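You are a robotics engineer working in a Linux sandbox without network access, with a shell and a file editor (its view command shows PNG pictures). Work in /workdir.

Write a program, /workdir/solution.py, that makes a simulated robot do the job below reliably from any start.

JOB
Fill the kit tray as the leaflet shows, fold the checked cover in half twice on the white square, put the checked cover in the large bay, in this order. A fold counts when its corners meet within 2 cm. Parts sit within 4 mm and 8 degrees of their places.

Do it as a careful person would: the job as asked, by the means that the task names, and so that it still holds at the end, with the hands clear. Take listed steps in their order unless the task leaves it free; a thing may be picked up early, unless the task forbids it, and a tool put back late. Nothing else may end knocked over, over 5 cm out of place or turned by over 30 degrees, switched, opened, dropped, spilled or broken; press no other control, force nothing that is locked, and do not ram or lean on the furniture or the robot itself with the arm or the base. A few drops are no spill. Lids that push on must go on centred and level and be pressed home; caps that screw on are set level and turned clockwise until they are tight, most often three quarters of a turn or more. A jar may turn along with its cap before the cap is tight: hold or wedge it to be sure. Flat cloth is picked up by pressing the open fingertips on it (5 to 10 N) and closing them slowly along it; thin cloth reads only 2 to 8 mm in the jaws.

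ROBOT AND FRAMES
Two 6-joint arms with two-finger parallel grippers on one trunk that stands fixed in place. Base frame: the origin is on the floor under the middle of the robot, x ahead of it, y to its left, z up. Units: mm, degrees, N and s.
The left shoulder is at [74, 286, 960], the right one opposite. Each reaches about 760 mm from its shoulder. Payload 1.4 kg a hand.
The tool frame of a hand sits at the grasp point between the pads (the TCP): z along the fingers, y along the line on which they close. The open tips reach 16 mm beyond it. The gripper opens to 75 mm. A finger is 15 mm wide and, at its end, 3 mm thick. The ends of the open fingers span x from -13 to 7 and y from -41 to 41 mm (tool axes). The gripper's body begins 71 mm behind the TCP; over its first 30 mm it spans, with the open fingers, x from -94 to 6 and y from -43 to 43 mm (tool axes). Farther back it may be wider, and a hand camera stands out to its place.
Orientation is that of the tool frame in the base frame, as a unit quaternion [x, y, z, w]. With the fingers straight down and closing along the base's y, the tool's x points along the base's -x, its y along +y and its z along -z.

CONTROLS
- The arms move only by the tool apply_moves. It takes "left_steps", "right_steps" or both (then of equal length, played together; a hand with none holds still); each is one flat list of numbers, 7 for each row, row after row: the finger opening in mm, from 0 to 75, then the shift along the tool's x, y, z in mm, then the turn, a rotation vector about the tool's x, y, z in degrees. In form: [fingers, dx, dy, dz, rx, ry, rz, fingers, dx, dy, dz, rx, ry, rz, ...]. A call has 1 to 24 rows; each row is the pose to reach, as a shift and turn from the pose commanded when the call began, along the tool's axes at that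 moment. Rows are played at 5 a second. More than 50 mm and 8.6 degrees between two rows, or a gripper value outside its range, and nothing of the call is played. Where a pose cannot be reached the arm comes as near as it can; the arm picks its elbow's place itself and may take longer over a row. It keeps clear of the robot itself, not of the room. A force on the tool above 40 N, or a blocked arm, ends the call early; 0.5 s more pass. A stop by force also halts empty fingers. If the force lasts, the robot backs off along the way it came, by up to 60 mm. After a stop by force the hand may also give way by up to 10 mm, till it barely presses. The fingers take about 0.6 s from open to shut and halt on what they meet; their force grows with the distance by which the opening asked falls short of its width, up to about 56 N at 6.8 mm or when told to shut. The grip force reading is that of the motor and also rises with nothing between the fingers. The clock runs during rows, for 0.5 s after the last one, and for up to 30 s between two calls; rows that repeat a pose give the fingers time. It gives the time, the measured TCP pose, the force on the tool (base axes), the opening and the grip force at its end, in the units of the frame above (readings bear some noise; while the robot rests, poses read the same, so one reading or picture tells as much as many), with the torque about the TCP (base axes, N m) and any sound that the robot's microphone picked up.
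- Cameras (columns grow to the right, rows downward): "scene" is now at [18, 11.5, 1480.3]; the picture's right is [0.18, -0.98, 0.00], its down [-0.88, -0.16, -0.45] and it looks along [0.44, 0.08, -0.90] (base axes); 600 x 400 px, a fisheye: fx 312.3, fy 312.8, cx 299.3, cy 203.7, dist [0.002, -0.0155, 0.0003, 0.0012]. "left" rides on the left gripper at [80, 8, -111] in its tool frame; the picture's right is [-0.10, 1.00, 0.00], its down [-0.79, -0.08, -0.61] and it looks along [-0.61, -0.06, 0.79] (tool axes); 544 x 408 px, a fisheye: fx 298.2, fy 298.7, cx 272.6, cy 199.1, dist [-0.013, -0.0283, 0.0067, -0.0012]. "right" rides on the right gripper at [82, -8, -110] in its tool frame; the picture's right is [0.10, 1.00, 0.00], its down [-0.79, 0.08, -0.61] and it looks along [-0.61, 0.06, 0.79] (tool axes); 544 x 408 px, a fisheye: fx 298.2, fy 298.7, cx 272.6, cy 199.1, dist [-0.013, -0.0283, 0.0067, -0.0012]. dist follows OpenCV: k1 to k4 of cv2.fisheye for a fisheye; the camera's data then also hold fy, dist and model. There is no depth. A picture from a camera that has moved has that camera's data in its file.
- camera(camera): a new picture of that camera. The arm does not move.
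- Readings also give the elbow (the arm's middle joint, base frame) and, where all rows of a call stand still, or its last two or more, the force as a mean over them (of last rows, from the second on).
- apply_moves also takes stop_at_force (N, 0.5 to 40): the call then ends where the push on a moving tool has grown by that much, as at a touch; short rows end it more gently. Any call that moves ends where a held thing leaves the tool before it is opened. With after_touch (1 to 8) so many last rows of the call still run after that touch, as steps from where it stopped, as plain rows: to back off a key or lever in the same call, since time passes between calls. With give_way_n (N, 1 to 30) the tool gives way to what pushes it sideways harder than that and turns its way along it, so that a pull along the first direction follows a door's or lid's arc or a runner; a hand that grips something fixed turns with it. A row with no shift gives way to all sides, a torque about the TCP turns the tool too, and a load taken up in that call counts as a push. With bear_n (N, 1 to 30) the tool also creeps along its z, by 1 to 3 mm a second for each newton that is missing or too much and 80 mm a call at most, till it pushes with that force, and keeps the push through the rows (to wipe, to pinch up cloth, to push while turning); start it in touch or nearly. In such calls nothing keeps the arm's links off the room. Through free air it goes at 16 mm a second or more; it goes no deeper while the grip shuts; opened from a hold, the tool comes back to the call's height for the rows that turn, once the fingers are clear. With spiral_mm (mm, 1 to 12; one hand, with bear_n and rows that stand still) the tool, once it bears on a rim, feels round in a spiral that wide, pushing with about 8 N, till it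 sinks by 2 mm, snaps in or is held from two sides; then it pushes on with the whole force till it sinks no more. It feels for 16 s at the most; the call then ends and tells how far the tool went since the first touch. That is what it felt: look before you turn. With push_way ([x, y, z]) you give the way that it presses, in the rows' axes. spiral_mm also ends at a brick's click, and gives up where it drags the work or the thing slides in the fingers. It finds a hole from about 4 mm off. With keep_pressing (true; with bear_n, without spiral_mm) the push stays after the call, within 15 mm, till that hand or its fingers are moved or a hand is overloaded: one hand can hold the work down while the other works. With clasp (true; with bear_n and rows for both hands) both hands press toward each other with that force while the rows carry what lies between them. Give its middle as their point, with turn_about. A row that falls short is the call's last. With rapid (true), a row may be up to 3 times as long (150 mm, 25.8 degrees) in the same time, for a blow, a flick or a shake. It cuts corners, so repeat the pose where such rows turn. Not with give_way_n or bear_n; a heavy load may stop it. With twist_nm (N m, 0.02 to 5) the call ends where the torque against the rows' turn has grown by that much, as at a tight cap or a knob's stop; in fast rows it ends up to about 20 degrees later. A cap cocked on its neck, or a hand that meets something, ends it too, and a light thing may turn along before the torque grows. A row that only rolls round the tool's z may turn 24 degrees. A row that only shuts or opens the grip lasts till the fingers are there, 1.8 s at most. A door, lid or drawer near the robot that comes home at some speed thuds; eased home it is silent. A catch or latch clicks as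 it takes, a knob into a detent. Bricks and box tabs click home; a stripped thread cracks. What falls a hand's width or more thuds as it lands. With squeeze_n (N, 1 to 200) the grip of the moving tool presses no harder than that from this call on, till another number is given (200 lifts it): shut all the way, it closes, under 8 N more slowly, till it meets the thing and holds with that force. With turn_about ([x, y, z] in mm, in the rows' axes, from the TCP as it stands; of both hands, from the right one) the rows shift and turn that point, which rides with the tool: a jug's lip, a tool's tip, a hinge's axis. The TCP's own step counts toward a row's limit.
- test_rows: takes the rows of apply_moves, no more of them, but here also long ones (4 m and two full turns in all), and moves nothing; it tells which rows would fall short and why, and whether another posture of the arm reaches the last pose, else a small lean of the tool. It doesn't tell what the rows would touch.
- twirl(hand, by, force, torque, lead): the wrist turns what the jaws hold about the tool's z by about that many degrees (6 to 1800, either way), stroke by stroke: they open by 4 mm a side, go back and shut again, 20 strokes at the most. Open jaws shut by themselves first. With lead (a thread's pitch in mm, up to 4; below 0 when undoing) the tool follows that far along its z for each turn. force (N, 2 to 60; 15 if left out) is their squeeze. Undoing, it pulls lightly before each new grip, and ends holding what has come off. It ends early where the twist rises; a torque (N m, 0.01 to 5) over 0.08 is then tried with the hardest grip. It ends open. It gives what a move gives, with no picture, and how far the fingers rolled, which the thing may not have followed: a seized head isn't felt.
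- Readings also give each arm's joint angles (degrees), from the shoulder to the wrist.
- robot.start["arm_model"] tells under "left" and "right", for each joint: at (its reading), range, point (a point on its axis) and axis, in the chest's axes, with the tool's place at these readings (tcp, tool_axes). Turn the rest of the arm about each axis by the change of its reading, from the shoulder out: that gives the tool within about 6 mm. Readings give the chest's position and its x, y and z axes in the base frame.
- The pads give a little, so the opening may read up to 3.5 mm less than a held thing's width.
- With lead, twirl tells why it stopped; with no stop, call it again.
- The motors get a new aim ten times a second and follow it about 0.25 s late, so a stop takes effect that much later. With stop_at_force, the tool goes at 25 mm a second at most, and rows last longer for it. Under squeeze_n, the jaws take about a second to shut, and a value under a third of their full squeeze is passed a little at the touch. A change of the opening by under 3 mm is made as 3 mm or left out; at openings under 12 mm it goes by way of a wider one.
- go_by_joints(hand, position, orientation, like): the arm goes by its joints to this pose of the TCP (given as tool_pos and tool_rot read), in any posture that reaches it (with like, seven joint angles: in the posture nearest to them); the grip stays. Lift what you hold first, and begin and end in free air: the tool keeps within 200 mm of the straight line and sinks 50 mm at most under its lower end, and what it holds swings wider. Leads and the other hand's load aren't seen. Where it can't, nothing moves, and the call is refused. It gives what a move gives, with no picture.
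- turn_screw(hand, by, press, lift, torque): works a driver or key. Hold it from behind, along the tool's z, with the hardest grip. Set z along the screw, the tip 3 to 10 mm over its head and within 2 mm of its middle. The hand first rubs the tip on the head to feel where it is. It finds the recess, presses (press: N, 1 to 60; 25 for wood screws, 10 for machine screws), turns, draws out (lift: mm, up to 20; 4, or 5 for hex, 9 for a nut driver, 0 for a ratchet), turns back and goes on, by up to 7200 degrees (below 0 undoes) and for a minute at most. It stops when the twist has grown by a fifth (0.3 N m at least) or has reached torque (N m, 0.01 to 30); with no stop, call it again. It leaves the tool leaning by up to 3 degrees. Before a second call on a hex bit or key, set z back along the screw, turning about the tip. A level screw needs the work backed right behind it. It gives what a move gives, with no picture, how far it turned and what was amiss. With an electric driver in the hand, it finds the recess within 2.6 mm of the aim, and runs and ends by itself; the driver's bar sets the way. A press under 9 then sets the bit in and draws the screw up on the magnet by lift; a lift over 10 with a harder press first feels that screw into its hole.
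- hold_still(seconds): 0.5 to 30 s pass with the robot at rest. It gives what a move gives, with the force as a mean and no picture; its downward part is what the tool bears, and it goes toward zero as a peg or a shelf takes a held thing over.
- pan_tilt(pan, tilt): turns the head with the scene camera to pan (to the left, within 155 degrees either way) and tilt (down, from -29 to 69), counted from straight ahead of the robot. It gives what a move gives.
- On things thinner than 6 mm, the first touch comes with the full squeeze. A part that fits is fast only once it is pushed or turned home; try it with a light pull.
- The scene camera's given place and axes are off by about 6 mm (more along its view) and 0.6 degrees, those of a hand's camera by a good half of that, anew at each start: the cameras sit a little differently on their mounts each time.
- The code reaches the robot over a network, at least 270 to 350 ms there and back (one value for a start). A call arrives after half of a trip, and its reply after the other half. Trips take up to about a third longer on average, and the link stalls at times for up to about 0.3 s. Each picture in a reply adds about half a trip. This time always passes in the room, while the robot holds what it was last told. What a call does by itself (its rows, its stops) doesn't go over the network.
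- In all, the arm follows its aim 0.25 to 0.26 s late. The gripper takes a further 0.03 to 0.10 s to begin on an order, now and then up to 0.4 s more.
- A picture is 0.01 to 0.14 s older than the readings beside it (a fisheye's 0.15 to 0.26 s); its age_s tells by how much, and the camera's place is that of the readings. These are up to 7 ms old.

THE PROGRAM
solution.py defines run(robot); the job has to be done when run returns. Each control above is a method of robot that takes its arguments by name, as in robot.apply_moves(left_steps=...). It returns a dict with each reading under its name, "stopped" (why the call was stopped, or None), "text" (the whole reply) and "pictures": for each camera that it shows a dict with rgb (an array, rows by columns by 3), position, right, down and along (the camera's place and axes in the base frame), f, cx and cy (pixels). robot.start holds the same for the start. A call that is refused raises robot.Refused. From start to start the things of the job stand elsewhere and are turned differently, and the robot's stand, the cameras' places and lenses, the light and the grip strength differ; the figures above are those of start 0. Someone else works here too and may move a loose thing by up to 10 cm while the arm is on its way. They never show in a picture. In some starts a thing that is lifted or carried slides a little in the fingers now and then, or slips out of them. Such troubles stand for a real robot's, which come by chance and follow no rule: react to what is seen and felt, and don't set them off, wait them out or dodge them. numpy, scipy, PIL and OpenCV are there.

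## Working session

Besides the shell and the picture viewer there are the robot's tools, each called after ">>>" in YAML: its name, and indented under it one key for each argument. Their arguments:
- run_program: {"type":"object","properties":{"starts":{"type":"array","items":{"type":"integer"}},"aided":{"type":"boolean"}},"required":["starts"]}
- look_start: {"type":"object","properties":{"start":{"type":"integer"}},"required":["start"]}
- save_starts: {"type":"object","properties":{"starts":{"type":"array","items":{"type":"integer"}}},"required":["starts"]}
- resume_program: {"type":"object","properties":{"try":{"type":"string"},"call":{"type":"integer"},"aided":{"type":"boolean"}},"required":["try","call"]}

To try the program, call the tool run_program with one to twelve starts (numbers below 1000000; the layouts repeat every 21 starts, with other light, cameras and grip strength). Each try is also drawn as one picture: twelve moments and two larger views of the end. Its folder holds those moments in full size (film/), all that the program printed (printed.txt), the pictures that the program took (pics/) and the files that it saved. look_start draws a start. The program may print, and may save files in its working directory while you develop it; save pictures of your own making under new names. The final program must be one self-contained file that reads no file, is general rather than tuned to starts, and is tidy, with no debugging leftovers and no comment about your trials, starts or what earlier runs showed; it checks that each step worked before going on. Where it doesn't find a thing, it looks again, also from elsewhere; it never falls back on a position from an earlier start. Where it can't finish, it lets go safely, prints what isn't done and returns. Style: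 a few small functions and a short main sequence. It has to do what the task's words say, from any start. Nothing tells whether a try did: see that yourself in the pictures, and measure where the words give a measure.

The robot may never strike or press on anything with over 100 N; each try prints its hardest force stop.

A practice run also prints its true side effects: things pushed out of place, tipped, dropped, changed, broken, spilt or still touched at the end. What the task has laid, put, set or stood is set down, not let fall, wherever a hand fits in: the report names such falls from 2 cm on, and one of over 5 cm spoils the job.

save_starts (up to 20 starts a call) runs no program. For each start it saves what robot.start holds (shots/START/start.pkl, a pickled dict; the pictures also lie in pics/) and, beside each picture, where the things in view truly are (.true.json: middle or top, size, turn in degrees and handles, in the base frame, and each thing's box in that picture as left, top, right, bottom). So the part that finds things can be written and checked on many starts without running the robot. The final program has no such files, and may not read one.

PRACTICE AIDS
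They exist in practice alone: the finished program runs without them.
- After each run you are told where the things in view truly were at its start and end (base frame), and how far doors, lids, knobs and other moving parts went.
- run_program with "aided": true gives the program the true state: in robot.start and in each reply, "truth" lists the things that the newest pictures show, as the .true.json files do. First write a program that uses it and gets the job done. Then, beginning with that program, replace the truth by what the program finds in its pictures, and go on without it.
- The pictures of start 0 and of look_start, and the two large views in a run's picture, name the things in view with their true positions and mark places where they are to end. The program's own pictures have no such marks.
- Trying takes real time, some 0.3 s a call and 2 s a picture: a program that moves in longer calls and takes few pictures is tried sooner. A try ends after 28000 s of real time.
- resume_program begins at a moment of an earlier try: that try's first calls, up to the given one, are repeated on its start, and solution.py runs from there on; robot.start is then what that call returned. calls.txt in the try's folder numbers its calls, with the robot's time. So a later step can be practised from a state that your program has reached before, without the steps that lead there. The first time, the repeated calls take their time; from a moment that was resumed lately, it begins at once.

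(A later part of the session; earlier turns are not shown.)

View /workdir/m.png

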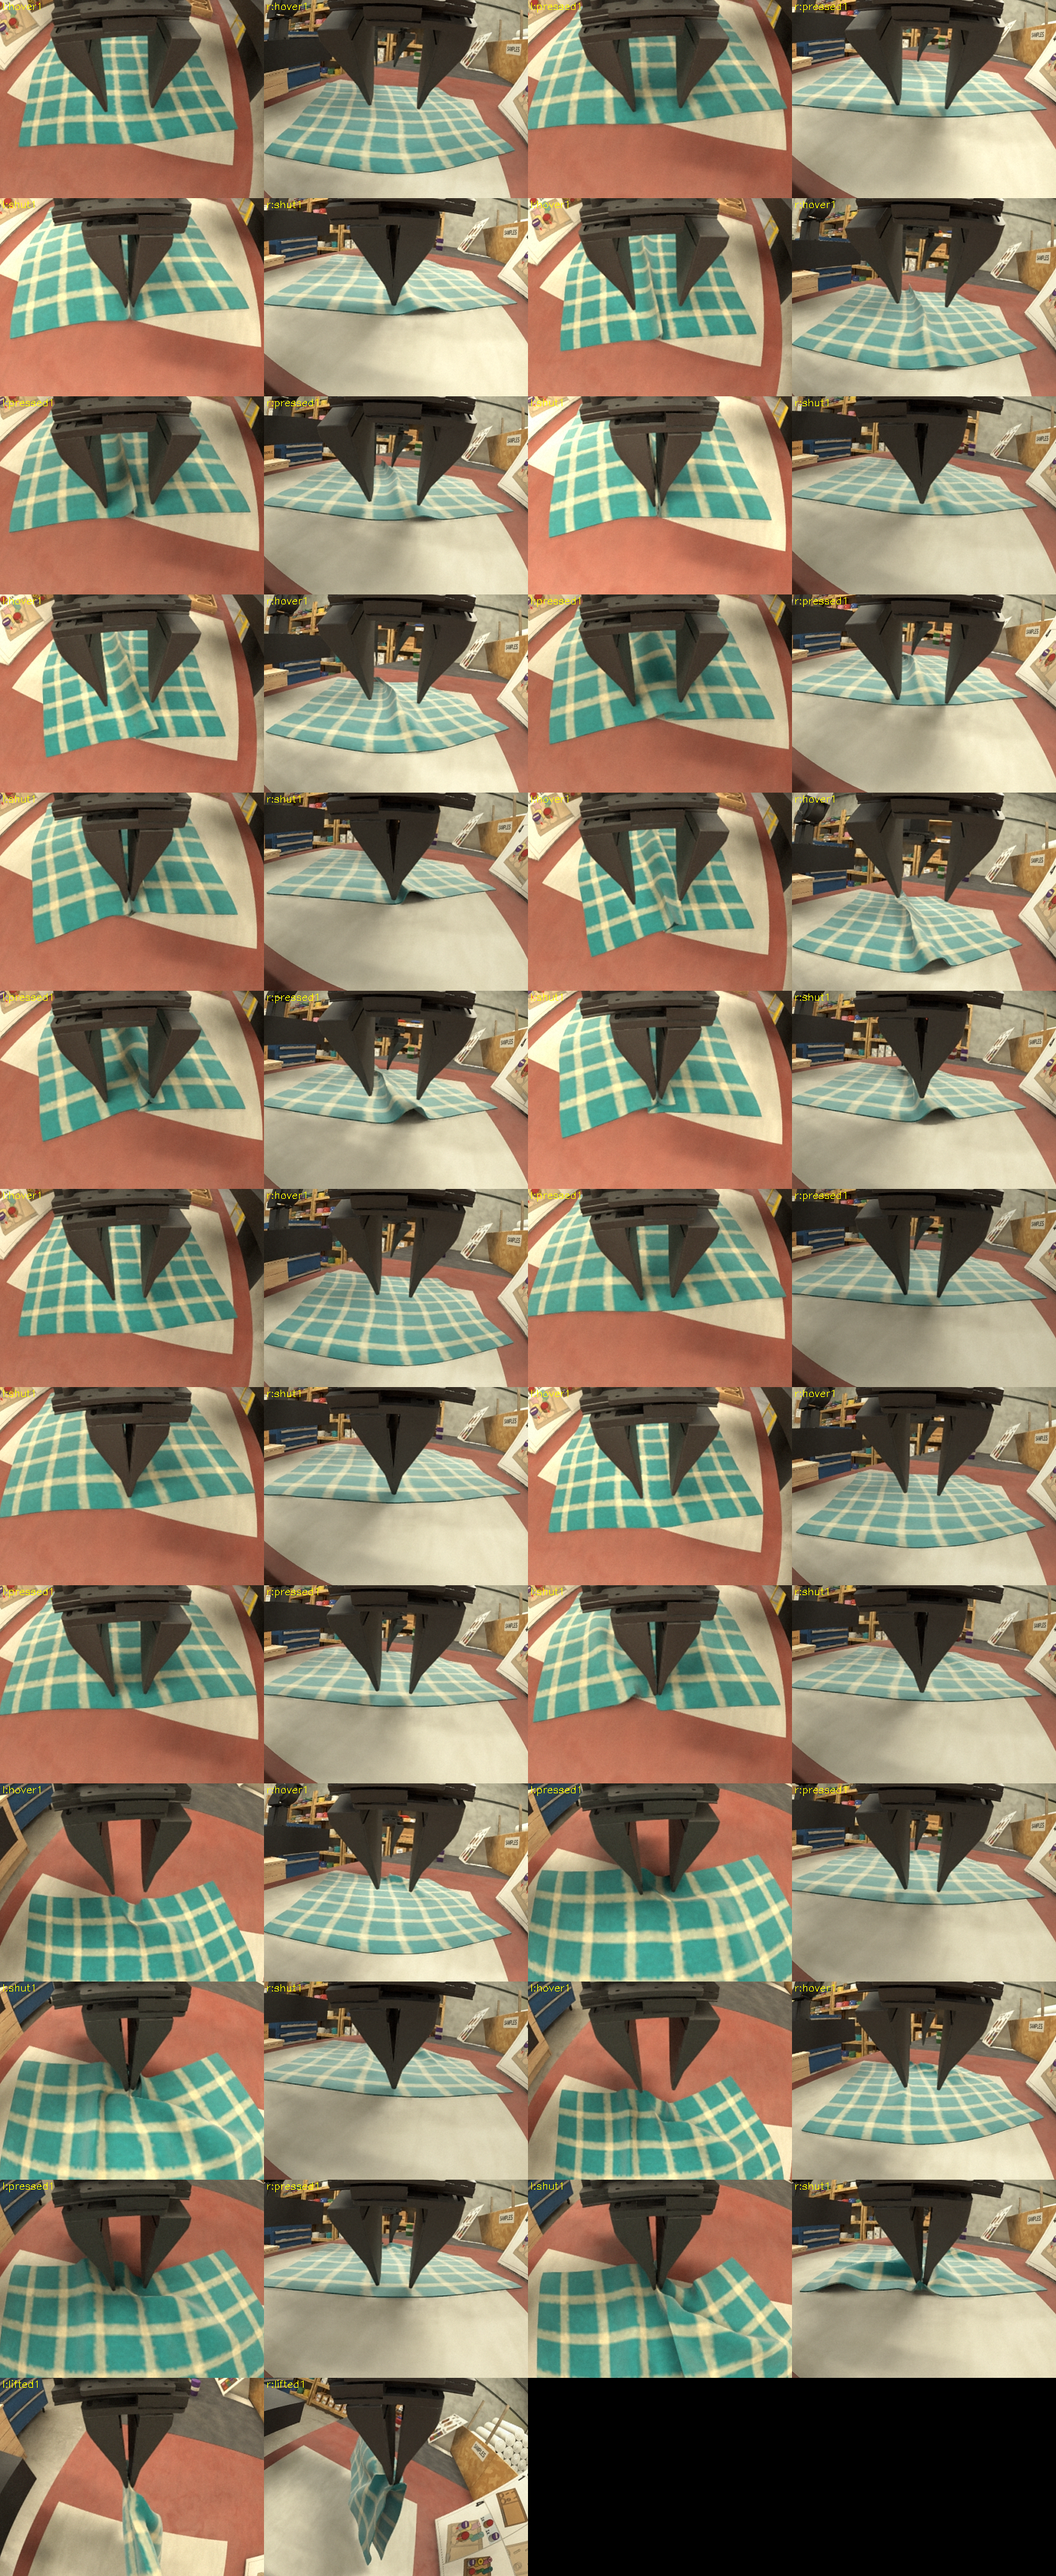

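```bash
cd /workdir; wc -l src/*.py exp/*.py; cat src/h_cloth.py
```

```text
   111 src/a_geometry.py
   320 src/b_vision.py
    58 src/c_cover.py
   136 src/c_parts.py
   110 src/d_bench.py
   252 src/e_arm.py
    57 src/f_calibrate.py
   270 src/g_kit.py
   367 src/h_cloth.py
   101 src/z_main.py
    62 exp/cloth1.py
    38 exp/cloth2.py
    17 exp/cloth3.py
    16 exp/cloth4.py
    15 exp/cloth5.py
    37 exp/clothlib.py
    19 exp/collect.py
    50 exp/common.py
    64 exp/full.py
     8 exp/g1.py
    22 exp/g2.py
    17 exp/g3.py
    12 exp/g4.py
    19 exp/g5.py
     7 exp/g6.py
    21 exp/g7.py
    33 exp/g8.py
    31 exp/g9.py
    44 exp/h1.py
    37 exp/h1lib.py
    71 exp/h2.py
    13 exp/k1.py
    28 exp/k2.py
     9 exp/k3.py
     9 exp/k4.py
     9 exp/k5.py
    34 exp/k6.py
    21 exp/k7.py
    35 exp/k8.py
    24 exp/k9.py
    18 exp/kitlib.py
    12 exp/m1.py
    30 exp/m2.py
    17 exp/m3.py
    15 exp/p1.py
    37 exp/p2.py
    19 exp/p3.py
    14 exp/probe.py
  2766 total


# ---------------------------------------------------------------- moves on cloth

def tip_pose(spot, r):
    """The tool's pose, turned by r, at which the lowest part of the shut fingertips is at spot."""
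    return spot - np.clip(-40 * r[..., 2:, 0], -7, 7) * r[..., 0] - 15.5 * r[..., 2], r


def pad_pose(spot, r, opening=0.0):
    """The tool's pose, rolled on its side by r, at which the end of the lower pad is at spot."""
    return spot - 15.5 * r[:, 2] + np.sign(r[2, 1]) * r[:, 1] * opening / 2, r


def rolled(way, roll, tilt):
    """The hand with its camera toward the robot, tilted outward, and rolled so that its fingers lean toward way."""
    return turn(np.cross(way, UP) * roll) @ facing(heading(way) - 90 * np.sign(way[1]), tilt)


def leaning(arm, p, r):
    """The joint angles for the pose, leant outward about the fingertips no more than the arm's reach needs."""
    way = heading(p - arm.base)
    rs = about(2, way) @ about(1, -np.arange(0, 56, 2)) @ about(2, -way) @ r
    qs = arm.angles(p + 15.5 * (r - rs)[..., 2], rs)
    return qs[in_range(qs, 4).argmax()]


def between(keys, step):
    """Rows at most step apart on the straight lines through the keys."""
    keys = np.array(keys, float)
    return [row for a, b in zip(keys, keys[1:]) for row in np.linspace(a, b, int(norm(b - a) / step) + 2)[1:]]


def trace(arm, poses, opening=None, rest=1):
    arm.follow([leaning(arm, *pose) for pose in poses], opening, rest, learn=False)


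def carry(poses, step, rest=2):
    """Take the hands, in step with each other, in straight lines to their poses."""
    count = max(len(arm.line(*pose, step)) for arm, pose in poses.items())
    aims = {arm: arm.aims([arm.angles(*x) for x in arm.line(*pose, count=count)]) for arm, pose in poses.items()}
    play({arm: rows + rows[-1:] * rest for arm, rows in aims.items()}, {})


def hover(cover, poses, opening):
    """Bring the open hands over their poses, and see that the cover is still there."""
    for arm, (p, r) in list(poses.items())[::-1]:
        arm.travel(leaning(arm, p + 55 * UP, r), opening=opening)
    if cover.moved(arm.bench.look(park=False)):
        raise Trouble('the cover has been moved')


def press(poses, force):
    """Come down from the hover and press the fingertips on the cloth. Gives the aims that keep them pressed."""
    carry({arm: (p + 14 * UP, r) for arm, (p, r) in poses.items()}, 15)
    aims = {}
    for arm, (p, r) in poses.items():
        arm.settle(p + 7 * UP, r, 1.5, 2)
        path = [arm.angles(p + height * UP, r) for height in (3, 1, 0)]
        rows = arm.aims(path)
        aims[arm] = rows + [rows[-1] + share * strain(path[-1], -force * UP) for share in (0.5, 1, 1)]
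    play(aims, {})
    return {arm: rows[-1] for arm, rows in aims.items()}


def close_slowly(aims, width=0.0):
    """Close the fingers to width while the arms keep their aims; cloth that gives makes the robot stop on the way."""
    for _ in range(4):
        start = max(min(arm.width, arm.opening) for arm in aims)
        widths = np.maximum(width, np.arange(start - 4, min(start, width) - 12, -4))
        if not play({arm: [aim] * len(widths) for arm, aim in aims.items()}, dict.fromkeys(aims, widths))['stopped']:
            break


def holding(arms):
    return all(0.8 < arm.width < 12 for arm in arms)


def let_go(arms):
    """Open the upright fingers by and by and draw them up out of the cloth."""
    poses = {arm: arm.pose() for arm in arms}
    play({arm: arm.aims([leaning(arm, p + height * UP, r) for height in (0, 0, 1, 5, 20, 45, 85, 85)])
          for arm, (p, r) in poses.items()}, {arm: [arm.width + gap for gap in (4, 10, 18, 22)] for arm in arms})


def gather(arm, p, r, toward, opening, amount, force, shove=0.0):
    """Press the open fingertips on all layers, and draw the one toward the other so that a low tent rises between."""
    press({arm: (p, r)}, force)
    q = arm.angles(p, r)
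    moving = arm.angles(p + 20 * toward, r) - q
    extra = arm.friction(q, np.where(abs(moving) > 0.5, np.sign(moving), arm.way)) + strain(q, shove * toward - force * UP)
    for _ in range(3):
        shut = np.minimum(min(amount, opening), np.arange(opening - min(arm.width, opening) + 4, amount + 12, 4))
        if not play({arm: [arm.angles(p + toward * s / 2, r) + extra for s in shut]}, {arm: opening - shut})['stopped']:
            break
    stands, axes = arm.pose()
    return toward * (toward @ (stands + 15.5 * axes[:, 2] - p - 15.5 * r[:, 2]))


def slide_under(arm, mouth, way, r, opening, depth):
    """Slide the lower finger along the table into the tent's mouth."""
    def pose(ahead, height):
        return pad_pose(mouth + ahead * way + height * UP, r, opening)
    trace(arm, [pose(-30, height) for height in (38, 26, 14)])
    arm.settle(*pose(-22, 6), 1.5, 3)
    trace(arm, [pose(-22, height) for height in (2, -2, -6)], rest=2)
    level = (arm.pose()[0] - pose(-22, 0)[0])[2]
    trace(arm, [pose(ahead, level - 1.5) for ahead in np.arange(-18, depth + 4, 4)], rest=2)


def shut_on(arm, spot, r):
    """Shut the rolled hand so that the upper finger comes down on the lower one, which rises to spot."""
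    widths = np.linspace(arm.opening, 0, 9)[1:]
    aims = arm.aims([arm.angles(*pad_pose(spot - 10 * UP * width / arm.opening, r, width)) for width in widths])
    play({arm: aims}, {arm: widths})
    close_slowly({arm: aims[-1]})
    return holding([arm])


def slide_out(arm, way, reach):
    """Open the rolled hand and draw its lower finger out from under the cloth, toward way by reach at most."""
    p, r = arm.pose()
    steps = [(0, 0, 6), (0, -2, 12), (0, -3, 18), (.1, -3, 22), (.3, -2, 22), (.55, 1, 22), (.8, 9, 22), (1, 35, 22),
             (1, 80, 22)]
    trace(arm, [pad_pose(p + 15.5 * r[:, 2] + share * reach * way + height * UP, r, width - 2)
                for share, height, width in steps], [width for *_, width in steps])


# ---------------------------------------------------------------- the first fold

def holds(arm, spots, ridges, skews=range(-36, 49, 12)):
    """Ways to pinch up a ridge at the first spot and take it through the others: cost, poses and joint angles.

    The hand leans outward no more than the arm's reach needs, at the first spot with its jaws level."""
    skew, flip = np.array(list(product(skews, (0, 180)))).T[..., None, None]
    spots, leans = np.array(spots)[:, None], np.arange(0, 53, 4)
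    yaw = np.array(ridges)[:, None] + flip + skew
    way = np.where(np.arange(len(spots))[:, None] > 0, heading(spots - arm.base), yaw)
    p, r = tip_pose(spots, about(2, way) @ about(1, -leans) @ about(2, -way) @ facing(yaw))
    qs = arm.angles(p + 4 * UP, r)
    usable = in_range(qs, 4)
    found = []
    for k in np.flatnonzero(usable.any(2).all(1)):
        least = k, np.arange(len(spots)), usable[k].argmax(1)
        slant = leans[least[2]]
        if abs(np.diff(qs[least], axis=0)).max() < 120 and all(arm.reaches(q) and arm.room(q, 40.0) > 1 for q in qs[least]):
            found.append(((skew[k].item() / 15) ** 2 + (slant[0] / 25) ** 2 + (slant.max() / 40) ** 2,
                          list(zip(p[least], r[least])), [arm.balls(q) for q in qs[least]]))
    return found


def plan_first_fold(bench, corners, grips):
    """The cost and the poses by which both hands take the cover up across its middle and trail it down double."""
    ridge, span, plans = heading(grips[0] - grips[1]), norm(grips[0] - grips[1]), [(np.inf, None)]
    for x, aside in product((365, 385, 345, 325, 305), (20, -10)):
        if x < bench.square[0] - 105 or x + 175 > bench.leaflet[0] + LEAFLET[0, 0]:
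            continue
        options = []
        for arm, grip, side in zip(bench.arms, grips, (1, -1)):
            end = at([x - 68, bench.square[1] + aside + side * span / 2])
            run = [end + [ahead, 0, height] for ahead, height in ((232, 166), (180, 135), (128, 105), (0, 6))]
            options.append(holds(arm, [grip, grip + 168 * UP, *run], [ridge] * 2 + [90] * 4))
        plans += [(a[0] + b[0] + abs(x - 365) / 60 + (aside < 0) * 0.3, dict(zip(bench.arms, (a[1], b[1]))))
                  for a, b in product(*options) if all(gap_between(*pair) > 22 for pair in zip(a[2], b[2]))]
    return min(plans, key=lambda plan: plan[0])


def side_grips(corners, cover=None):
    """Where to pinch the flat cover: just inside the middles of its left and right edge."""
    a, b, c, d = max((np.roll(corners, k, 0) for k in range(4)), key=lambda k: (k[1] - k[0])[0])
    ahead = unit(b - a + c - d)
    left, middle = np.cross(UP, ahead), corners.mean(0) + ahead
    return [(cover.crossing(middle, side * left) if cover else middle + 151 * side * left) - 14 * side * left for side in (1, -1)]


def drag_nearer(bench, cover):
    """Draw the flat cover toward the right arm, under the left hand's fingertips."""
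    arm = bench.arms[0]
    shift = at(bench.square) + [-30, -25, 0] - cover.middle
    corner = max(cover.corners, key=lambda corner: corner @ unit(shift))
    p, r = tip_pose(corner + 45 * unit(cover.middle - corner), facing(heading(shift) + 90))
    hover(cover, {arm: (p, r)}, 30.0)
    press({arm: (p, r)}, 6.0)
    path = [arm.angles(spot, r) for spot in between([p, p + shift], 6)]
    play({arm: [aim + strain(q, -6 * UP + 3 * unit(shift)) for aim, q in zip(arm.aims(path), path)]}, {})
    trace(arm, [(arm.pose()[0] + height * UP, r) for height in (3, 15, 45, 80)])


def fold_first(cover, plan):
    grip, lifted, start, *run = [dict(zip(plan, poses)) for poses in zip(*plan.values())]
    hover(cover, grip, P.open1)
    NOTE('hover1', list(plan)[0], grip=list(grip.values()))
    aims = press(grip, P.force1)
    NOTE('pressed1', list(plan)[0], grip=list(grip.values()))
    close_slowly(aims)
    held = holding(plan)
    NOTE('shut1', list(plan)[0], w=[arm.width for arm in plan])
    if held:
        carry({arm: (p + 30 * UP, r) for arm, (p, r) in grip.items()}, 10)
        held = holding(plan)
    if held:
        carry(lifted, 13, rest=3)
        NOTE('lifted1', list(plan)[0])
        carry(start, 25, rest=5)
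        for poses in run:
            carry(poses, 12, rest=2 * (poses is run[-1]))
    else:
        carry({arm: (p + 5 * UP, r) for arm, (p, r) in grip.items()}, 10)
    let_go(plan)


# ---------------------------------------------------------------- the second fold and the way to the bay

DEPTH = 18.0  # how far in from its end the folded cover is gripped


def far_side(cover):
    """The folded cover's far left and far right corner, where its edges lie open, and the way out to that side."""
    near, far = (sorted(pair, key=lambda corner: -corner[1])
                 for pair in cover.corners[cover.corners[:, 0].argsort()].reshape(2, 2, 3))
    return far[0], far[1], np.cross(UP, unit(far[1] - far[0] + near[1] - near[0]))


def least_tilt(arm, keys, way):
    """The outward tilt at which the rolled hand best reaches all keys (spot, roll)."""
    def misfit(tilt):
        qs = [arm.angles(*pad_pose(spot, rolled(way, roll, tilt), 30.0)) for spot, roll in keys]
        return sum(not arm.reaches(q, margin) for q in qs for margin in (-4, 0, 3, 6))
    return min(range(0, 41, 4), key=misfit)


def sweep(arm, keys, way, tilt, step=9.0, rest=1):
    """Take the shut fingertips through the keys (spot, roll)."""
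    rows = between([(*spot, roll * 2) for spot, roll in keys], step)
    trace(arm, [pad_pose(row[:3], rolled(way, row[3] / 2, tilt)) for row in rows], rest=rest)


def raise_tent(arm, cover, mouth, way, out):
    """Leave a low tent in the strip's end, that runs from mouth along way. Gives where its mouth has come to be."""
    p, r = upright(arm, mouth + DEPTH * way + 2 * UP, way)
    hover(cover, {arm: (p, r)}, 66.0)
    aside = gather(arm, p, r, -out, 66.0, 24.0, 14.0)
    arm.move(p + aside + 9 * UP, r, rest=2)
    trace(arm, [(p + aside + height * UP, r) for height in (12, 20, 35, 55, 80)])
    return mouth + aside + P.shift2 * out


def bare(arm, origin, way, out, aheads, asides):
    """Whether the hand's camera sees no cloth on the table so far ahead of origin and so far aside."""
    view, spots = arm.look(), origin + np.outer(aheads, way) + np.outer(asides, out)[:, None]
    NOTE('bare', arm, view=view, spots=spots)
    return (sample(view.red, view.project(spots)) < -0.12).mean() < 0.3


def end_of(cover, side):
    """The middle of the cover's left (1) or right (-1) end, the way in from there, and the way to its far side."""
    left, right, out = far_side(cover)
    way = side * np.cross(out, UP)
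    return cover.crossing((left + right) / 2 - 76 * out, -way), way, out


def fold_second(bench, cover):
    """Take the strip's left end by a tent, draw it clear of the tray and turn it over onto the right end."""
    arm = bench.arms[0]
    mouth, way, out = end_of(cover, 1)
    end = end_of(cover, -1)[0]
    pull = max(0.0, bench.square[1] - 45 - end[1])
    tilt = least_tilt(arm, [(mouth - 20 * way + 5 * UP, 60), (mouth + (DEPTH - pull) * way + 15 * UP, 50),
                            (end - (DEPTH + pull) * way + 14 * UP, -50)], way)
    mouth = raise_tent(arm, cover, mouth, way, out)
    hand, grip = rolled(way, 60, tilt), mouth + DEPTH * way
    NOTE('tent2', arm, tilt=tilt, mouth=mouth)
    arm.travel(leaning(arm, *pad_pose(mouth - 30 * way + 50 * UP, hand, 40.0)), opening=40.0)
    span = (far_side(Cover(bench.look(park=False), bench.square))[0] - mouth) @ out + P.span
    slide_under(arm, mouth, way, hand, 40.0, DEPTH)
    shut_on(arm, grip + 15 * UP, hand)
    NOTE('shut2', arm)
    sweep(arm, [(grip + 15 * UP, 60), (grip + 30 * UP, 60)], way, tilt, rest=2)
    if not (holding([arm]) and bare(arm, mouth, way, out, range(2, 13, 2), range(-5, 16, 4))):
        sweep(arm, [(grip + 30 * UP, 60), (grip + 12 * UP, 60)], way, tilt)
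        slide_out(arm, -way, 45)
        raise Trouble('the end of the cover is not in the hand')
    start = grip - pull * way + 30 * UP
    sweep(arm, [(grip + 30 * UP, 60), (start, 50)], way, tilt, rest=2)
    _, corner, out = far_side(Cover(bench.look(park=False), bench.square))
    goal = corner - span * out + P.short * np.cross(UP, out) + P.land * UP
    NOTE('pulled', arm, goal=goal, start=start, span=span, corner=corner)
    sweep(arm, [(start + share * (goal - start) + height * UP + aside * out, roll) for share, height, aside, roll in P.arc],
          way, tilt)
    NOTE('over', arm)
    slide_out(arm, way, 45)


def upright(arm, spot, way):
    """The fingertips on spot with the jaws level, leaning along way no more than the arm's reach needs."""
    poses = [tip_pose(spot, facing(heading(way), tilt)) for tilt in range(0, 45, 4)]
    return next((pose for pose in poses if arm.angles(*pose)[2] > 48), poses[-1])


def lift_corner(arm, cover, near, way, out, inside):
    """Pinch the cover over its creased edge at near, and lift it there so that its end becomes a ramp.

    Gives the hand's pose at the pinch."""
    opening = inside + 12
    p, r = tip_pose(near + (inside - opening / 2) * out + 1.5 * UP, facing(heading(-way), 25))
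    r = turn(np.cross(out, UP) * np.degrees(P.drop / opening)) @ r
    hover(cover, {arm: (p, r)}, opening)
    aside = gather(arm, p, r, out, opening, opening + 8, P.force3, P.shove)
    NOTE('pinch3', arm, aside=aside @ out - opening / 2)
    p = p + aside
    trace(arm, [(p + height * UP, r) for height in np.arange(4, P.lift + 1, 8)], rest=2)
    return p, r


def take_stack(bench, cover, extra):
    """The left hand lifts the stack's near right corner; the right one goes under its open end there and grips it.

    Gives where it grips, and the way in."""
    helper, arm = bench.arms
    mouth, way, out = end_of(cover, -1)
    inset = P.at + extra / 2
    near = cover.crossing(cover.crossing(mouth + 40 * way - 45 * out, -way) + inset * way, -out)
    p, r = lift_corner(helper, cover, near, way, out, P.inside + extra)
    mouth = near + (p + 15.5 * r[:, 2] - near) @ out * out - inset * way

    def pose(ahead, aside, height, twist=P.twist):
        hand = rolled(way, 60 - twist / 4, 0) @ about(2, twist)
        return pad_pose(mouth + ahead * way + aside * out + height * UP, hand, P.gap3)
    arm.travel(leaning(arm, *pose(-40, 40, 65)), opening=P.gap3)
    arm.move(*pose(-40, 40, 25), rest=3)
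    NOTE('peek3', arm, mouth=mouth, way=way, out=out, w=helper.width)
    if not (holding([helper]) and bare(arm, mouth + inset * way, way, out, range(-15, 11, 5), range(-5, 21, 5))):
        trace(helper, [(p + height * UP, r) for height in np.arange(P.lift, 5, -6)], rest=2)
        let_go([helper])
        raise Trouble('not all layers of the cover came up')
    arm.settle(*pose(-20, P.behind, 9), 1.5, 2)
    trace(arm, [pose(ahead, P.behind, 7) for ahead in np.arange(-16, P.depth3 + 2, 4)], rest=2)
    NOTE('in3', arm)
    carry({helper: (p - P.pull * out + P.low * UP, r), arm: pose(P.depth3, P.along, 12, 0)}, 4)
    NOTE('on3', arm)
    grip = mouth + P.depth3 * way + P.along * out
    shut_on(arm, grip + P.rise3 * UP, rolled(way, 60, 0))
    NOTE('held3', arm)
    let_go([helper])
    helper.park()
    return grip, way


def stow(bench, grip, way):
    """Lift the stack by its open end and trail it into the bay."""
    arm = bench.arms[1]
    NOTE('shut3', arm)
    sweep(arm, [(grip + ahead * way + height * UP, roll) for ahead, height, roll in
                ((0, 20, 60), (14, 45, 35), (42, 80, 15), (70, 120, 10), (70, 160, 10), (50, 215, 10))], way, 0, 12, rest=2)
    NOTE('hang3', arm)
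    way, length = about(2, bench.tray[2] + P.yaw)[:, 1], 150 - P.depth3
    bay = placed(np.array([75 - P.inset3, -65 + P.left3, FLOOR]), bench.tray)
    keys = [(bay + ahead * way + height * UP, roll) for ahead, height, roll in P.lay(length)]
    tilt = least_tilt(arm, keys[-2:], way)
    arm.follow([leaning(arm, *pose) for pose in arm.line(*pad_pose(keys[0][0], rolled(way, keys[0][1], tilt)), 25)], rest=4)
    sweep(arm, keys[:4], way, tilt)
    NOTE('mid3', arm)
    sweep(arm, keys[3:], way, tilt)
    NOTE('laid3', arm, tilt=tilt)
    p, r = arm.pose()
    steps = [(0, 0, 6), (0, 0, 12), (0, 1, 18), (6, 6, 20), (14, 16, 20), (22, 30, 20), (30, 50, 20), (35, 90, 20)]
    trace(arm, [(p - back * way + height * UP, r) for back, height, _ in steps], [width for *_, width in steps])
```

```bash
cd /workdir; cat src/e_arm.py src/z_main.py
```

```text
# ---------------------------------------------------------------- the arms

SLACK = np.array([0.145, 0.055, 0.015, 0.03, 0.06, 0.05])
STIFFNESS = np.array([1.25, 1.25, 1.25, 0.18, 0.18, 0.18])  # N m per degree
# Joint offsets, shoulder shift, shoulder lean, sag and the camera's turn on its mount: as is usual, and how unsure.
USUAL_ERRORS = np.array([0] * 9 + [-0.1, -0.9] + [0.6] * 4 + [0] * 3, float)
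ERROR_SPREAD = np.array([1, 1, 1, 3.5, 3.5, 3.5] + [15, 12, 5] + [0.35, 0.5] + [0.2] * 4 + [0.3] * 3)


def sag(q, errors):
    """How far each link truly stands from its motor's angle."""
    elbow, wrist, p, r = links(q)
    out = unit(wrist * [1, 1, 0])
    hand = p + r @ [-44, 0, -90]
    pitched = about(2, q[..., 0]) @ about(1, q[..., 1:4].sum(-1) - 180)
    arm = hand - wrist + 74 * pitched[..., 2]
    load = np.zeros(q.shape)
    load[..., 1] = dot(0.25 * elbow + 0.4 * wrist + 0.35 * hand, out) / 400
    load[..., 2] = dot(0.55 * wrist + 0.45 * hand - elbow, out) / 300
    load[..., 3] = dot(hand - wrist, out) / 100
    load[..., 4] = (arm[..., 0] * pitched[..., 1, 0] - arm[..., 1] * pitched[..., 0, 0]) / 100
    return errors[:6] + load * [0, *errors[11:15], 0]


def strain(q, force):
    """How far beyond q the soft joints have to be aimed for the fingertips to push with this force."""
    _, _, p, r = links(q + np.degrees(0.001) * np.eye(7, 6))
    tips = p + 15 * r[..., 2]
    return (tips[:6] - tips[6]) @ force / STIFFNESS


class Arm:
    """One arm. q holds its joint angles as read; poses are true ones, by the calibration in errors and mount."""

    def __init__(self, robot, side, bench):
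        self.robot, self.side, self.bench, self.base = robot, side, bench, SHOULDER[side]
        bench.arms.append(self)
        self.load = np.zeros((0, 4))
        self.errors = USUAL_ERRORS.copy()
        self.lag = np.zeros((2, 6))
        self.opening, self.q, self.unsure = 75.0, None, True
        self.read(robot.start)
        self.sent = p, r = links(self.q)[2:]
        view = View(robot.start['pictures'][side])
        self.mount = (view.p - self.base - p) @ r, r.T @ view.r

    def read(self, reply):
        self.reply = reply
        motors = solve(np.array(reply[self.side + '_tool_pos']) - self.base,
                       Rotation.from_quat(reply[self.side + '_tool_rot']).as_matrix())
        self.q = motors if self.q is None else np.clip(self.q, motors - SLACK, motors + SLACK)
        self.width = reply[self.side + '_width']
        self.force = np.array(reply[self.side + '_wrist_force'])

    def pose(self, q=None):
        q = self.q if q is None else q
        p, r = links(q + sag(q, self.errors))[2:]
        lean = about(0, self.errors[9]) @ about(1, self.errors[10])
        return p @ lean.T + self.base + self.errors[6:9], lean @ r

    def angles(self, p, r):
        lean = about(0, self.errors[9]) @ about(1, self.errors[10])
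        true = solve((p - self.base - self.errors[6:9]) @ lean, lean.T @ r)
        return true - sag(true - sag(true, self.errors), self.errors)

    def camera_pose(self, q=None):
        p, r = self.pose(q)
        return p + r @ self.mount[0], r @ turn(self.errors[15:]) @ self.mount[1]

    def look(self):
        view = View(self.robot.camera(camera=self.side)['pictures'][self.side])
        (view.p, view.r), (p, r) = self.camera_pose(), self.pose()
        for side in (1, -1):
            view.clear &= ~grow(covered(view, p + finger(self.width + 1.5, side, (15.5, -13, -37)) @ r.T), 2)
        return view

    def line(self, p, r, step=40.0, count=None):
        p0, r0 = self.pose()
        spin = turn_of(r0.T @ r)
        n = count or int(max(1, np.ceil(norm(p - p0) / step), np.ceil(norm(spin) / 6)))
        return [(p0 + (p - p0) * k / n, r0 @ turn(spin * k / n)) for k in range(1, n + 1)]

    def friction(self, q, way):
        """How far ahead of q each joint has to be aimed to move that way."""
        reach = norm(links(q)[2][:2])
        half = np.array([0.4, 0.42 + 0.00225 * reach, 0.87, 0.82, 0.82, 0.79])
        learnt = np.where(way > 0, self.lag[0], np.where(way < 0, self.lag[1], self.lag.mean(0)))
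        return way * (half + SLACK) - [0, 0.15, 0.25, 0, 0, 0] + learnt

    def aims(self, path):
        """The joint angles to command so that the joints, which stick, follow the path."""
        held, ways = self.q, []
        for q in path:
            ways.append(np.sign(q - held) * (abs(q - held) > 0.12))
            held = np.where(ways[-1] != 0, q, held)
        for order in (1, -1):
            last = np.zeros(6)
            for way in ways[::order]:
                last = way[:] = np.where(way != 0, way, last)
        self.way = ways[-1]
        return [q + self.friction(q, way) for q, way in zip(path, ways)]

    def follow(self, path, opening=None, rest=1, learn=True, **options):
        aims = self.aims(path)
        play({self: aims + aims[-1:] * rest}, {self: opening}, **options)
        if learn:
            miss = np.clip(path[-1] - self.q, -0.8, 0.8)
            self.lag[0] += 0.4 * miss * (self.way > 0)
            self.lag[1] += 0.4 * miss * (self.way < 0)

    def move(self, p, r, step=40.0, **options):
        self.follow([self.angles(*pose) for pose in self.line(p, r, step)], **options)

    def nudge(self, path, opening=None, rest=2):
        """Follow a short path so that the joints which stay, or go on the same way, keep their strain."""
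        aim, step = solve(*self.sent), path[-1] - self.q
        way = np.sign(step) * (abs(step) > 0.06)
        fresh = self.friction(self.q, way) - 0.1 * way
        pull = np.where(way * (aim - self.q - fresh) > -0.3, aim - self.q, fresh)
        ramp = np.linspace(aim, self.q + pull, int(abs(self.q + pull - aim).max() / 0.4) + 2)[1:]
        play({self: [*ramp, *(q + pull for q in path + path[-1:] * rest)]}, {self: opening})

    def shift(self, by, step=2.0):
        p, r = self.pose()
        qs = self.angles(p + np.linspace(0, 1, int(norm(by) / step) + 2)[:, None] * by, r)
        self.nudge(list(qs[1:] - qs[0] + self.q))

    def steer(self, point, goal, within=0.5, tries=3):
        """Bring a point of the tool over or under goal by the wrist alone, which makes the finest steps."""
        for _ in range(tries):
            p, r = self.pose(self.q + np.eye(3, 6, 3) * [1, 1, 1, 1, 1, 0])
            misses = (p + r @ point - goal) * [1, 1, 0.2]
            if norm(misses[2, :2]) < within:
                break
            turns = np.linalg.lstsq((misses[:2] - misses[2]).T, -misses[2], rcond=None)[0]
            self.nudge([self.q + np.pad(np.clip(turns, -3, 3), (3, 1))])

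    def balls(self, q, opening=75.0, true=True):
        """Balls that cover hand and forearm: where they truly are, or where the robot's controller takes them to be."""
        elbow, wrist, p, r = links(q)
        p, r = self.pose(q) if true else (p + self.base, r)
        hand = hand_balls(opening)
        forearm = [(*(self.base + wrist + (elbow - wrist) * k), 45) for k in (0, 0.25, 0.5, 0.75)]
        return np.concatenate([np.column_stack([hand[:, :3] @ r.T + p, hand[:, 3]]), forearm])

    def room(self, q, opening=None, but=None):
        """How far the arm, with its load, stays from the things on the table at the joint angles q."""
        p, r = self.pose(q)
        load = np.column_stack([self.load[:, :3] @ r.T + p, self.load[:, 3]])
        balls = self.balls(q, self.opening if opening is None else opening)
        return self.bench.clearance(np.concatenate([balls, load]), but)

    def apart(self, q):
        """How far the arm stays from the other one at the joint angles q."""
        return min(gap_between(self.balls(q), arm.balls(arm.q)) for arm in self.bench.arms if arm is not self)

    def reaches(self, q, margin=3.0):
        """Whether the joints can take these angles, clear of the robot's own body."""
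        if not in_range(q, margin):
            return False
        x, y, z, radii = self.balls(q, true=False).T
        ledge, shoulder = np.max([x - 172, z - 862, abs(y) - 465], 0), np.hypot(x - 60, abs(y) - 300) - 60
        return bool((np.minimum(ledge, shoulder) > radii).all())

    def raised(self, q):
        """The same hand, higher up and not far out."""
        p, r = self.pose(q)
        out = (p - self.base) * [1, 1, 0]
        p = self.base + unit(out) * np.clip(norm(out), 300, 400) + UP * (max(p[2], TABLE + 190) - self.base[2])
        return np.clip(self.angles(p, r), LOWEST + 5, HIGHEST - 5)

    def travel(self, q, rest=1, **options):
        """Go to the joint angles q by the shortest of some ways that keeps clear of the things on the table."""
        if self.unsure:
            self.reset_aim()
        up, over = self.raised(self.q), self.raised(q)

        def room(x):
            return min(self.room(x), self.apart(x))
        wanted = min(30, room(self.q) - 2, room(q) - 2)
        ways = []
        for stops in ([q], [over, q], [up, q], [up, over, q]):
            path = [self.q]
            for stop in stops:
                path += list(np.linspace(path[-1], stop, int(abs(stop - path[-1]).max() / 4) + 2)[1:])
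            ways.append((min(room(x) - 20 * (not self.reaches(x, -3)) for x in path[1:]), path[1:]))
            if ways[-1][0] >= wanted:
                break
        self.follow(max(ways, key=lambda way: way[0])[1], rest=rest, **options)

    def park(self):
        side = np.sign(self.base[1])
        q = self.angles(np.array([240, 610 * side, 990]), facing(50 * side, 12))
        if abs(q - self.q).max() > 4:
            self.travel(q)

    def settle(self, p, r, within=0.8, tries=4, **options):
        """Move to the pose, and again while the joints stick too far from it."""
        for _ in range(tries):
            self.move(p, r, rest=2, **options)
            if norm(self.pose()[0] - p) < within or self.reply['stopped']:
                break

    def reset_aim(self):
        """Command the pose that the arm is in, so that it is known again what the next rows count from."""
        self.sent = p, r = links(self.q)[2:]
        self.unsure = False
        try:
            self.read(self.robot.go_by_joints(hand=self.side, position=(p + self.base).tolist(),
                                              orientation=Rotation.from_matrix(r).as_quat().tolist(),
                                              like=list(self.reply[self.side + '_joint angles'])))
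        except self.robot.Refused:
            pass


def play(aims, openings, **options):
    """Send the arms' aims, of equal count, as rows; steps that are too long for a row are divided."""
    arms = list(aims)
    rows = {arm: [] for arm in arms}
    last = {arm: arm.sent for arm in arms}
    for k in range(len(aims[arms[0]])):
        goal = {arm: links(aims[arm][k])[2:] for arm in arms}
        spin = {arm: turn_of(last[arm][1].T @ goal[arm][1]) for arm in arms}
        n = int(max(max(norm(goal[arm][0] - last[arm][0]) / 49, norm(spin[arm]) / 8.4) for arm in arms)) + 1
        for arm in arms:
            opening = openings.get(arm)
            if opening is not None:
                arm.opening = float(opening[min(k, len(opening) - 1)] if np.ndim(opening) else opening)
            p, r = last[arm]
            rows[arm] += [(p + (goal[arm][0] - p) * i / n, r @ turn(spin[arm] * i / n), arm.opening)
                          for i in range(1, n + 1)]
        last = goal
    for first in range(0, len(rows[arms[0]]), 24):
        steps = {}
        for arm in arms:
            p0, r0 = arm.sent
            chunk = rows[arm][first:first + 24]
            steps[arm.side + '_steps'] = [float(x) for p, r, opening in chunk
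                                          for x in (opening, *(p - p0) @ r0, *turn_of(r0.T @ r))]
            arm.sent = chunk[-1][:2]
        reply = arms[0].robot.apply_moves(**steps, **options)
        for arm in arms:
            arm.read(reply)
            if reply['stopped']:
                arm.sent, arm.unsure = links(arm.q)[2:], True
            elif arm.side + ' hand out of reach' in reply['text']:
                arm.reset_aim()
        if reply['stopped']:
            break
    return reply


# ---------------------------------------------------------------- the job

def find_fixtures(bench):
    for pan, tilt in ((0, 60), (0, 54), (-10, 64), (10, 57)):
        bench.robot.pan_tilt(pan=pan, tilt=tilt)
        bench.robot.hold_still(seconds=1)
        view = bench.look()
        try:
            tray, square, bench.leaflet = scan_table(view)
        except Trouble:
            continue
        bench.head_error, bench.tray, bench.square = level_head(view, tray, square)
        return
    raise Trouble('the tray or the white square is not in sight')


def set_up(bench):
    for side in SHOULDER:
        Arm(bench.robot, side, bench).reset_aim()
    for arm in bench.arms:
        arm.park()
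    find_fixtures(bench)
    for arm in bench.arms[::-1]:
        for _ in range(3):
            known = calibrate(arm, bench.tray)
            before, bench.tray = bench.tray, place_tray(bench.look())
            if known and norm(bench.tray - before) < 3:
                break
        else:
            raise Trouble(f'the {arm.side} arm could not be calibrated')


def keep_trying(step, tries, failure):
    """Repeat a step, which looks at how things stand and acts on it, until it finds nothing left to do."""
    troubles = []
    for count in range(tries):
        try:
            if step(count):
                return
        except Trouble as trouble:
            troubles.append(str(trouble))
            if troubles.count(troubles[-1]) > 3:
                raise
            print(f'Looking again: {trouble}.')
    raise Trouble(failure)


def fill_tray(bench):
    def step(_):
        bench.survey()
        part = next((part for part in bench.parts if not part.seated), None)
        if part:
            NOTE('part', bench, part=part)
            if part.foot is None:
                search(bench, part)
            transfer(bench, part)
        return part is None
    keep_trying(step, 26, 'not all parts are in their seats')


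def fold_cover(bench):
    def step(_):
        cover = Cover(bench.look(), bench.square)
        NOTE('cover', bench, cover=cover)
        if cover.folds() == 1:
            fold_second(bench, cover)
        elif cover.folds() == 0:
            plan = plan_first_fold(bench, cover.corners, side_grips(cover.corners, cover))[1]
            fold_first(cover, plan) if plan else drag_nearer(bench, cover)
        return cover.folds() == 2
    play({arm: [solve(*arm.sent)] for arm in bench.arms}, {}, squeeze_n=200)
    keep_trying(step, 8, 'the cover does not lie folded twice')


def stow_cover(bench):
    def step(count):
        view = bench.look()
        bench.tray, cover = place_tray(view), Cover(view, (bench.square + bench.tray) / 2)
        if norm(cover.middle - placed(BAY, bench.tray)) < 40:
            return True
        if cover.folds() == 2:
            stow(bench, *take_stack(bench, cover, (0, 8, 4, 12)[count % 4]))
        return False
    keep_trying(step, 6, 'the cover does not lie in the bay')


def run(robot):
    bench = Bench(robot)
    steps = [('find the things', set_up), ('fill the tray', fill_tray), ('fold the cover', fold_cover),
             ('lay the cover in the bay', stow_cover)]
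    try:
        while steps:
            steps[0][1](bench)
            steps.pop(0)
            NOTE('stage', bench, left=len(steps))
    except (Trouble, robot.Refused) as trouble:
        print(f'Stopped: {trouble}. Not done: ' + ', '.join(name for name, _ in steps) + '.')
    for arm in bench.arms:
        arm.park()
```

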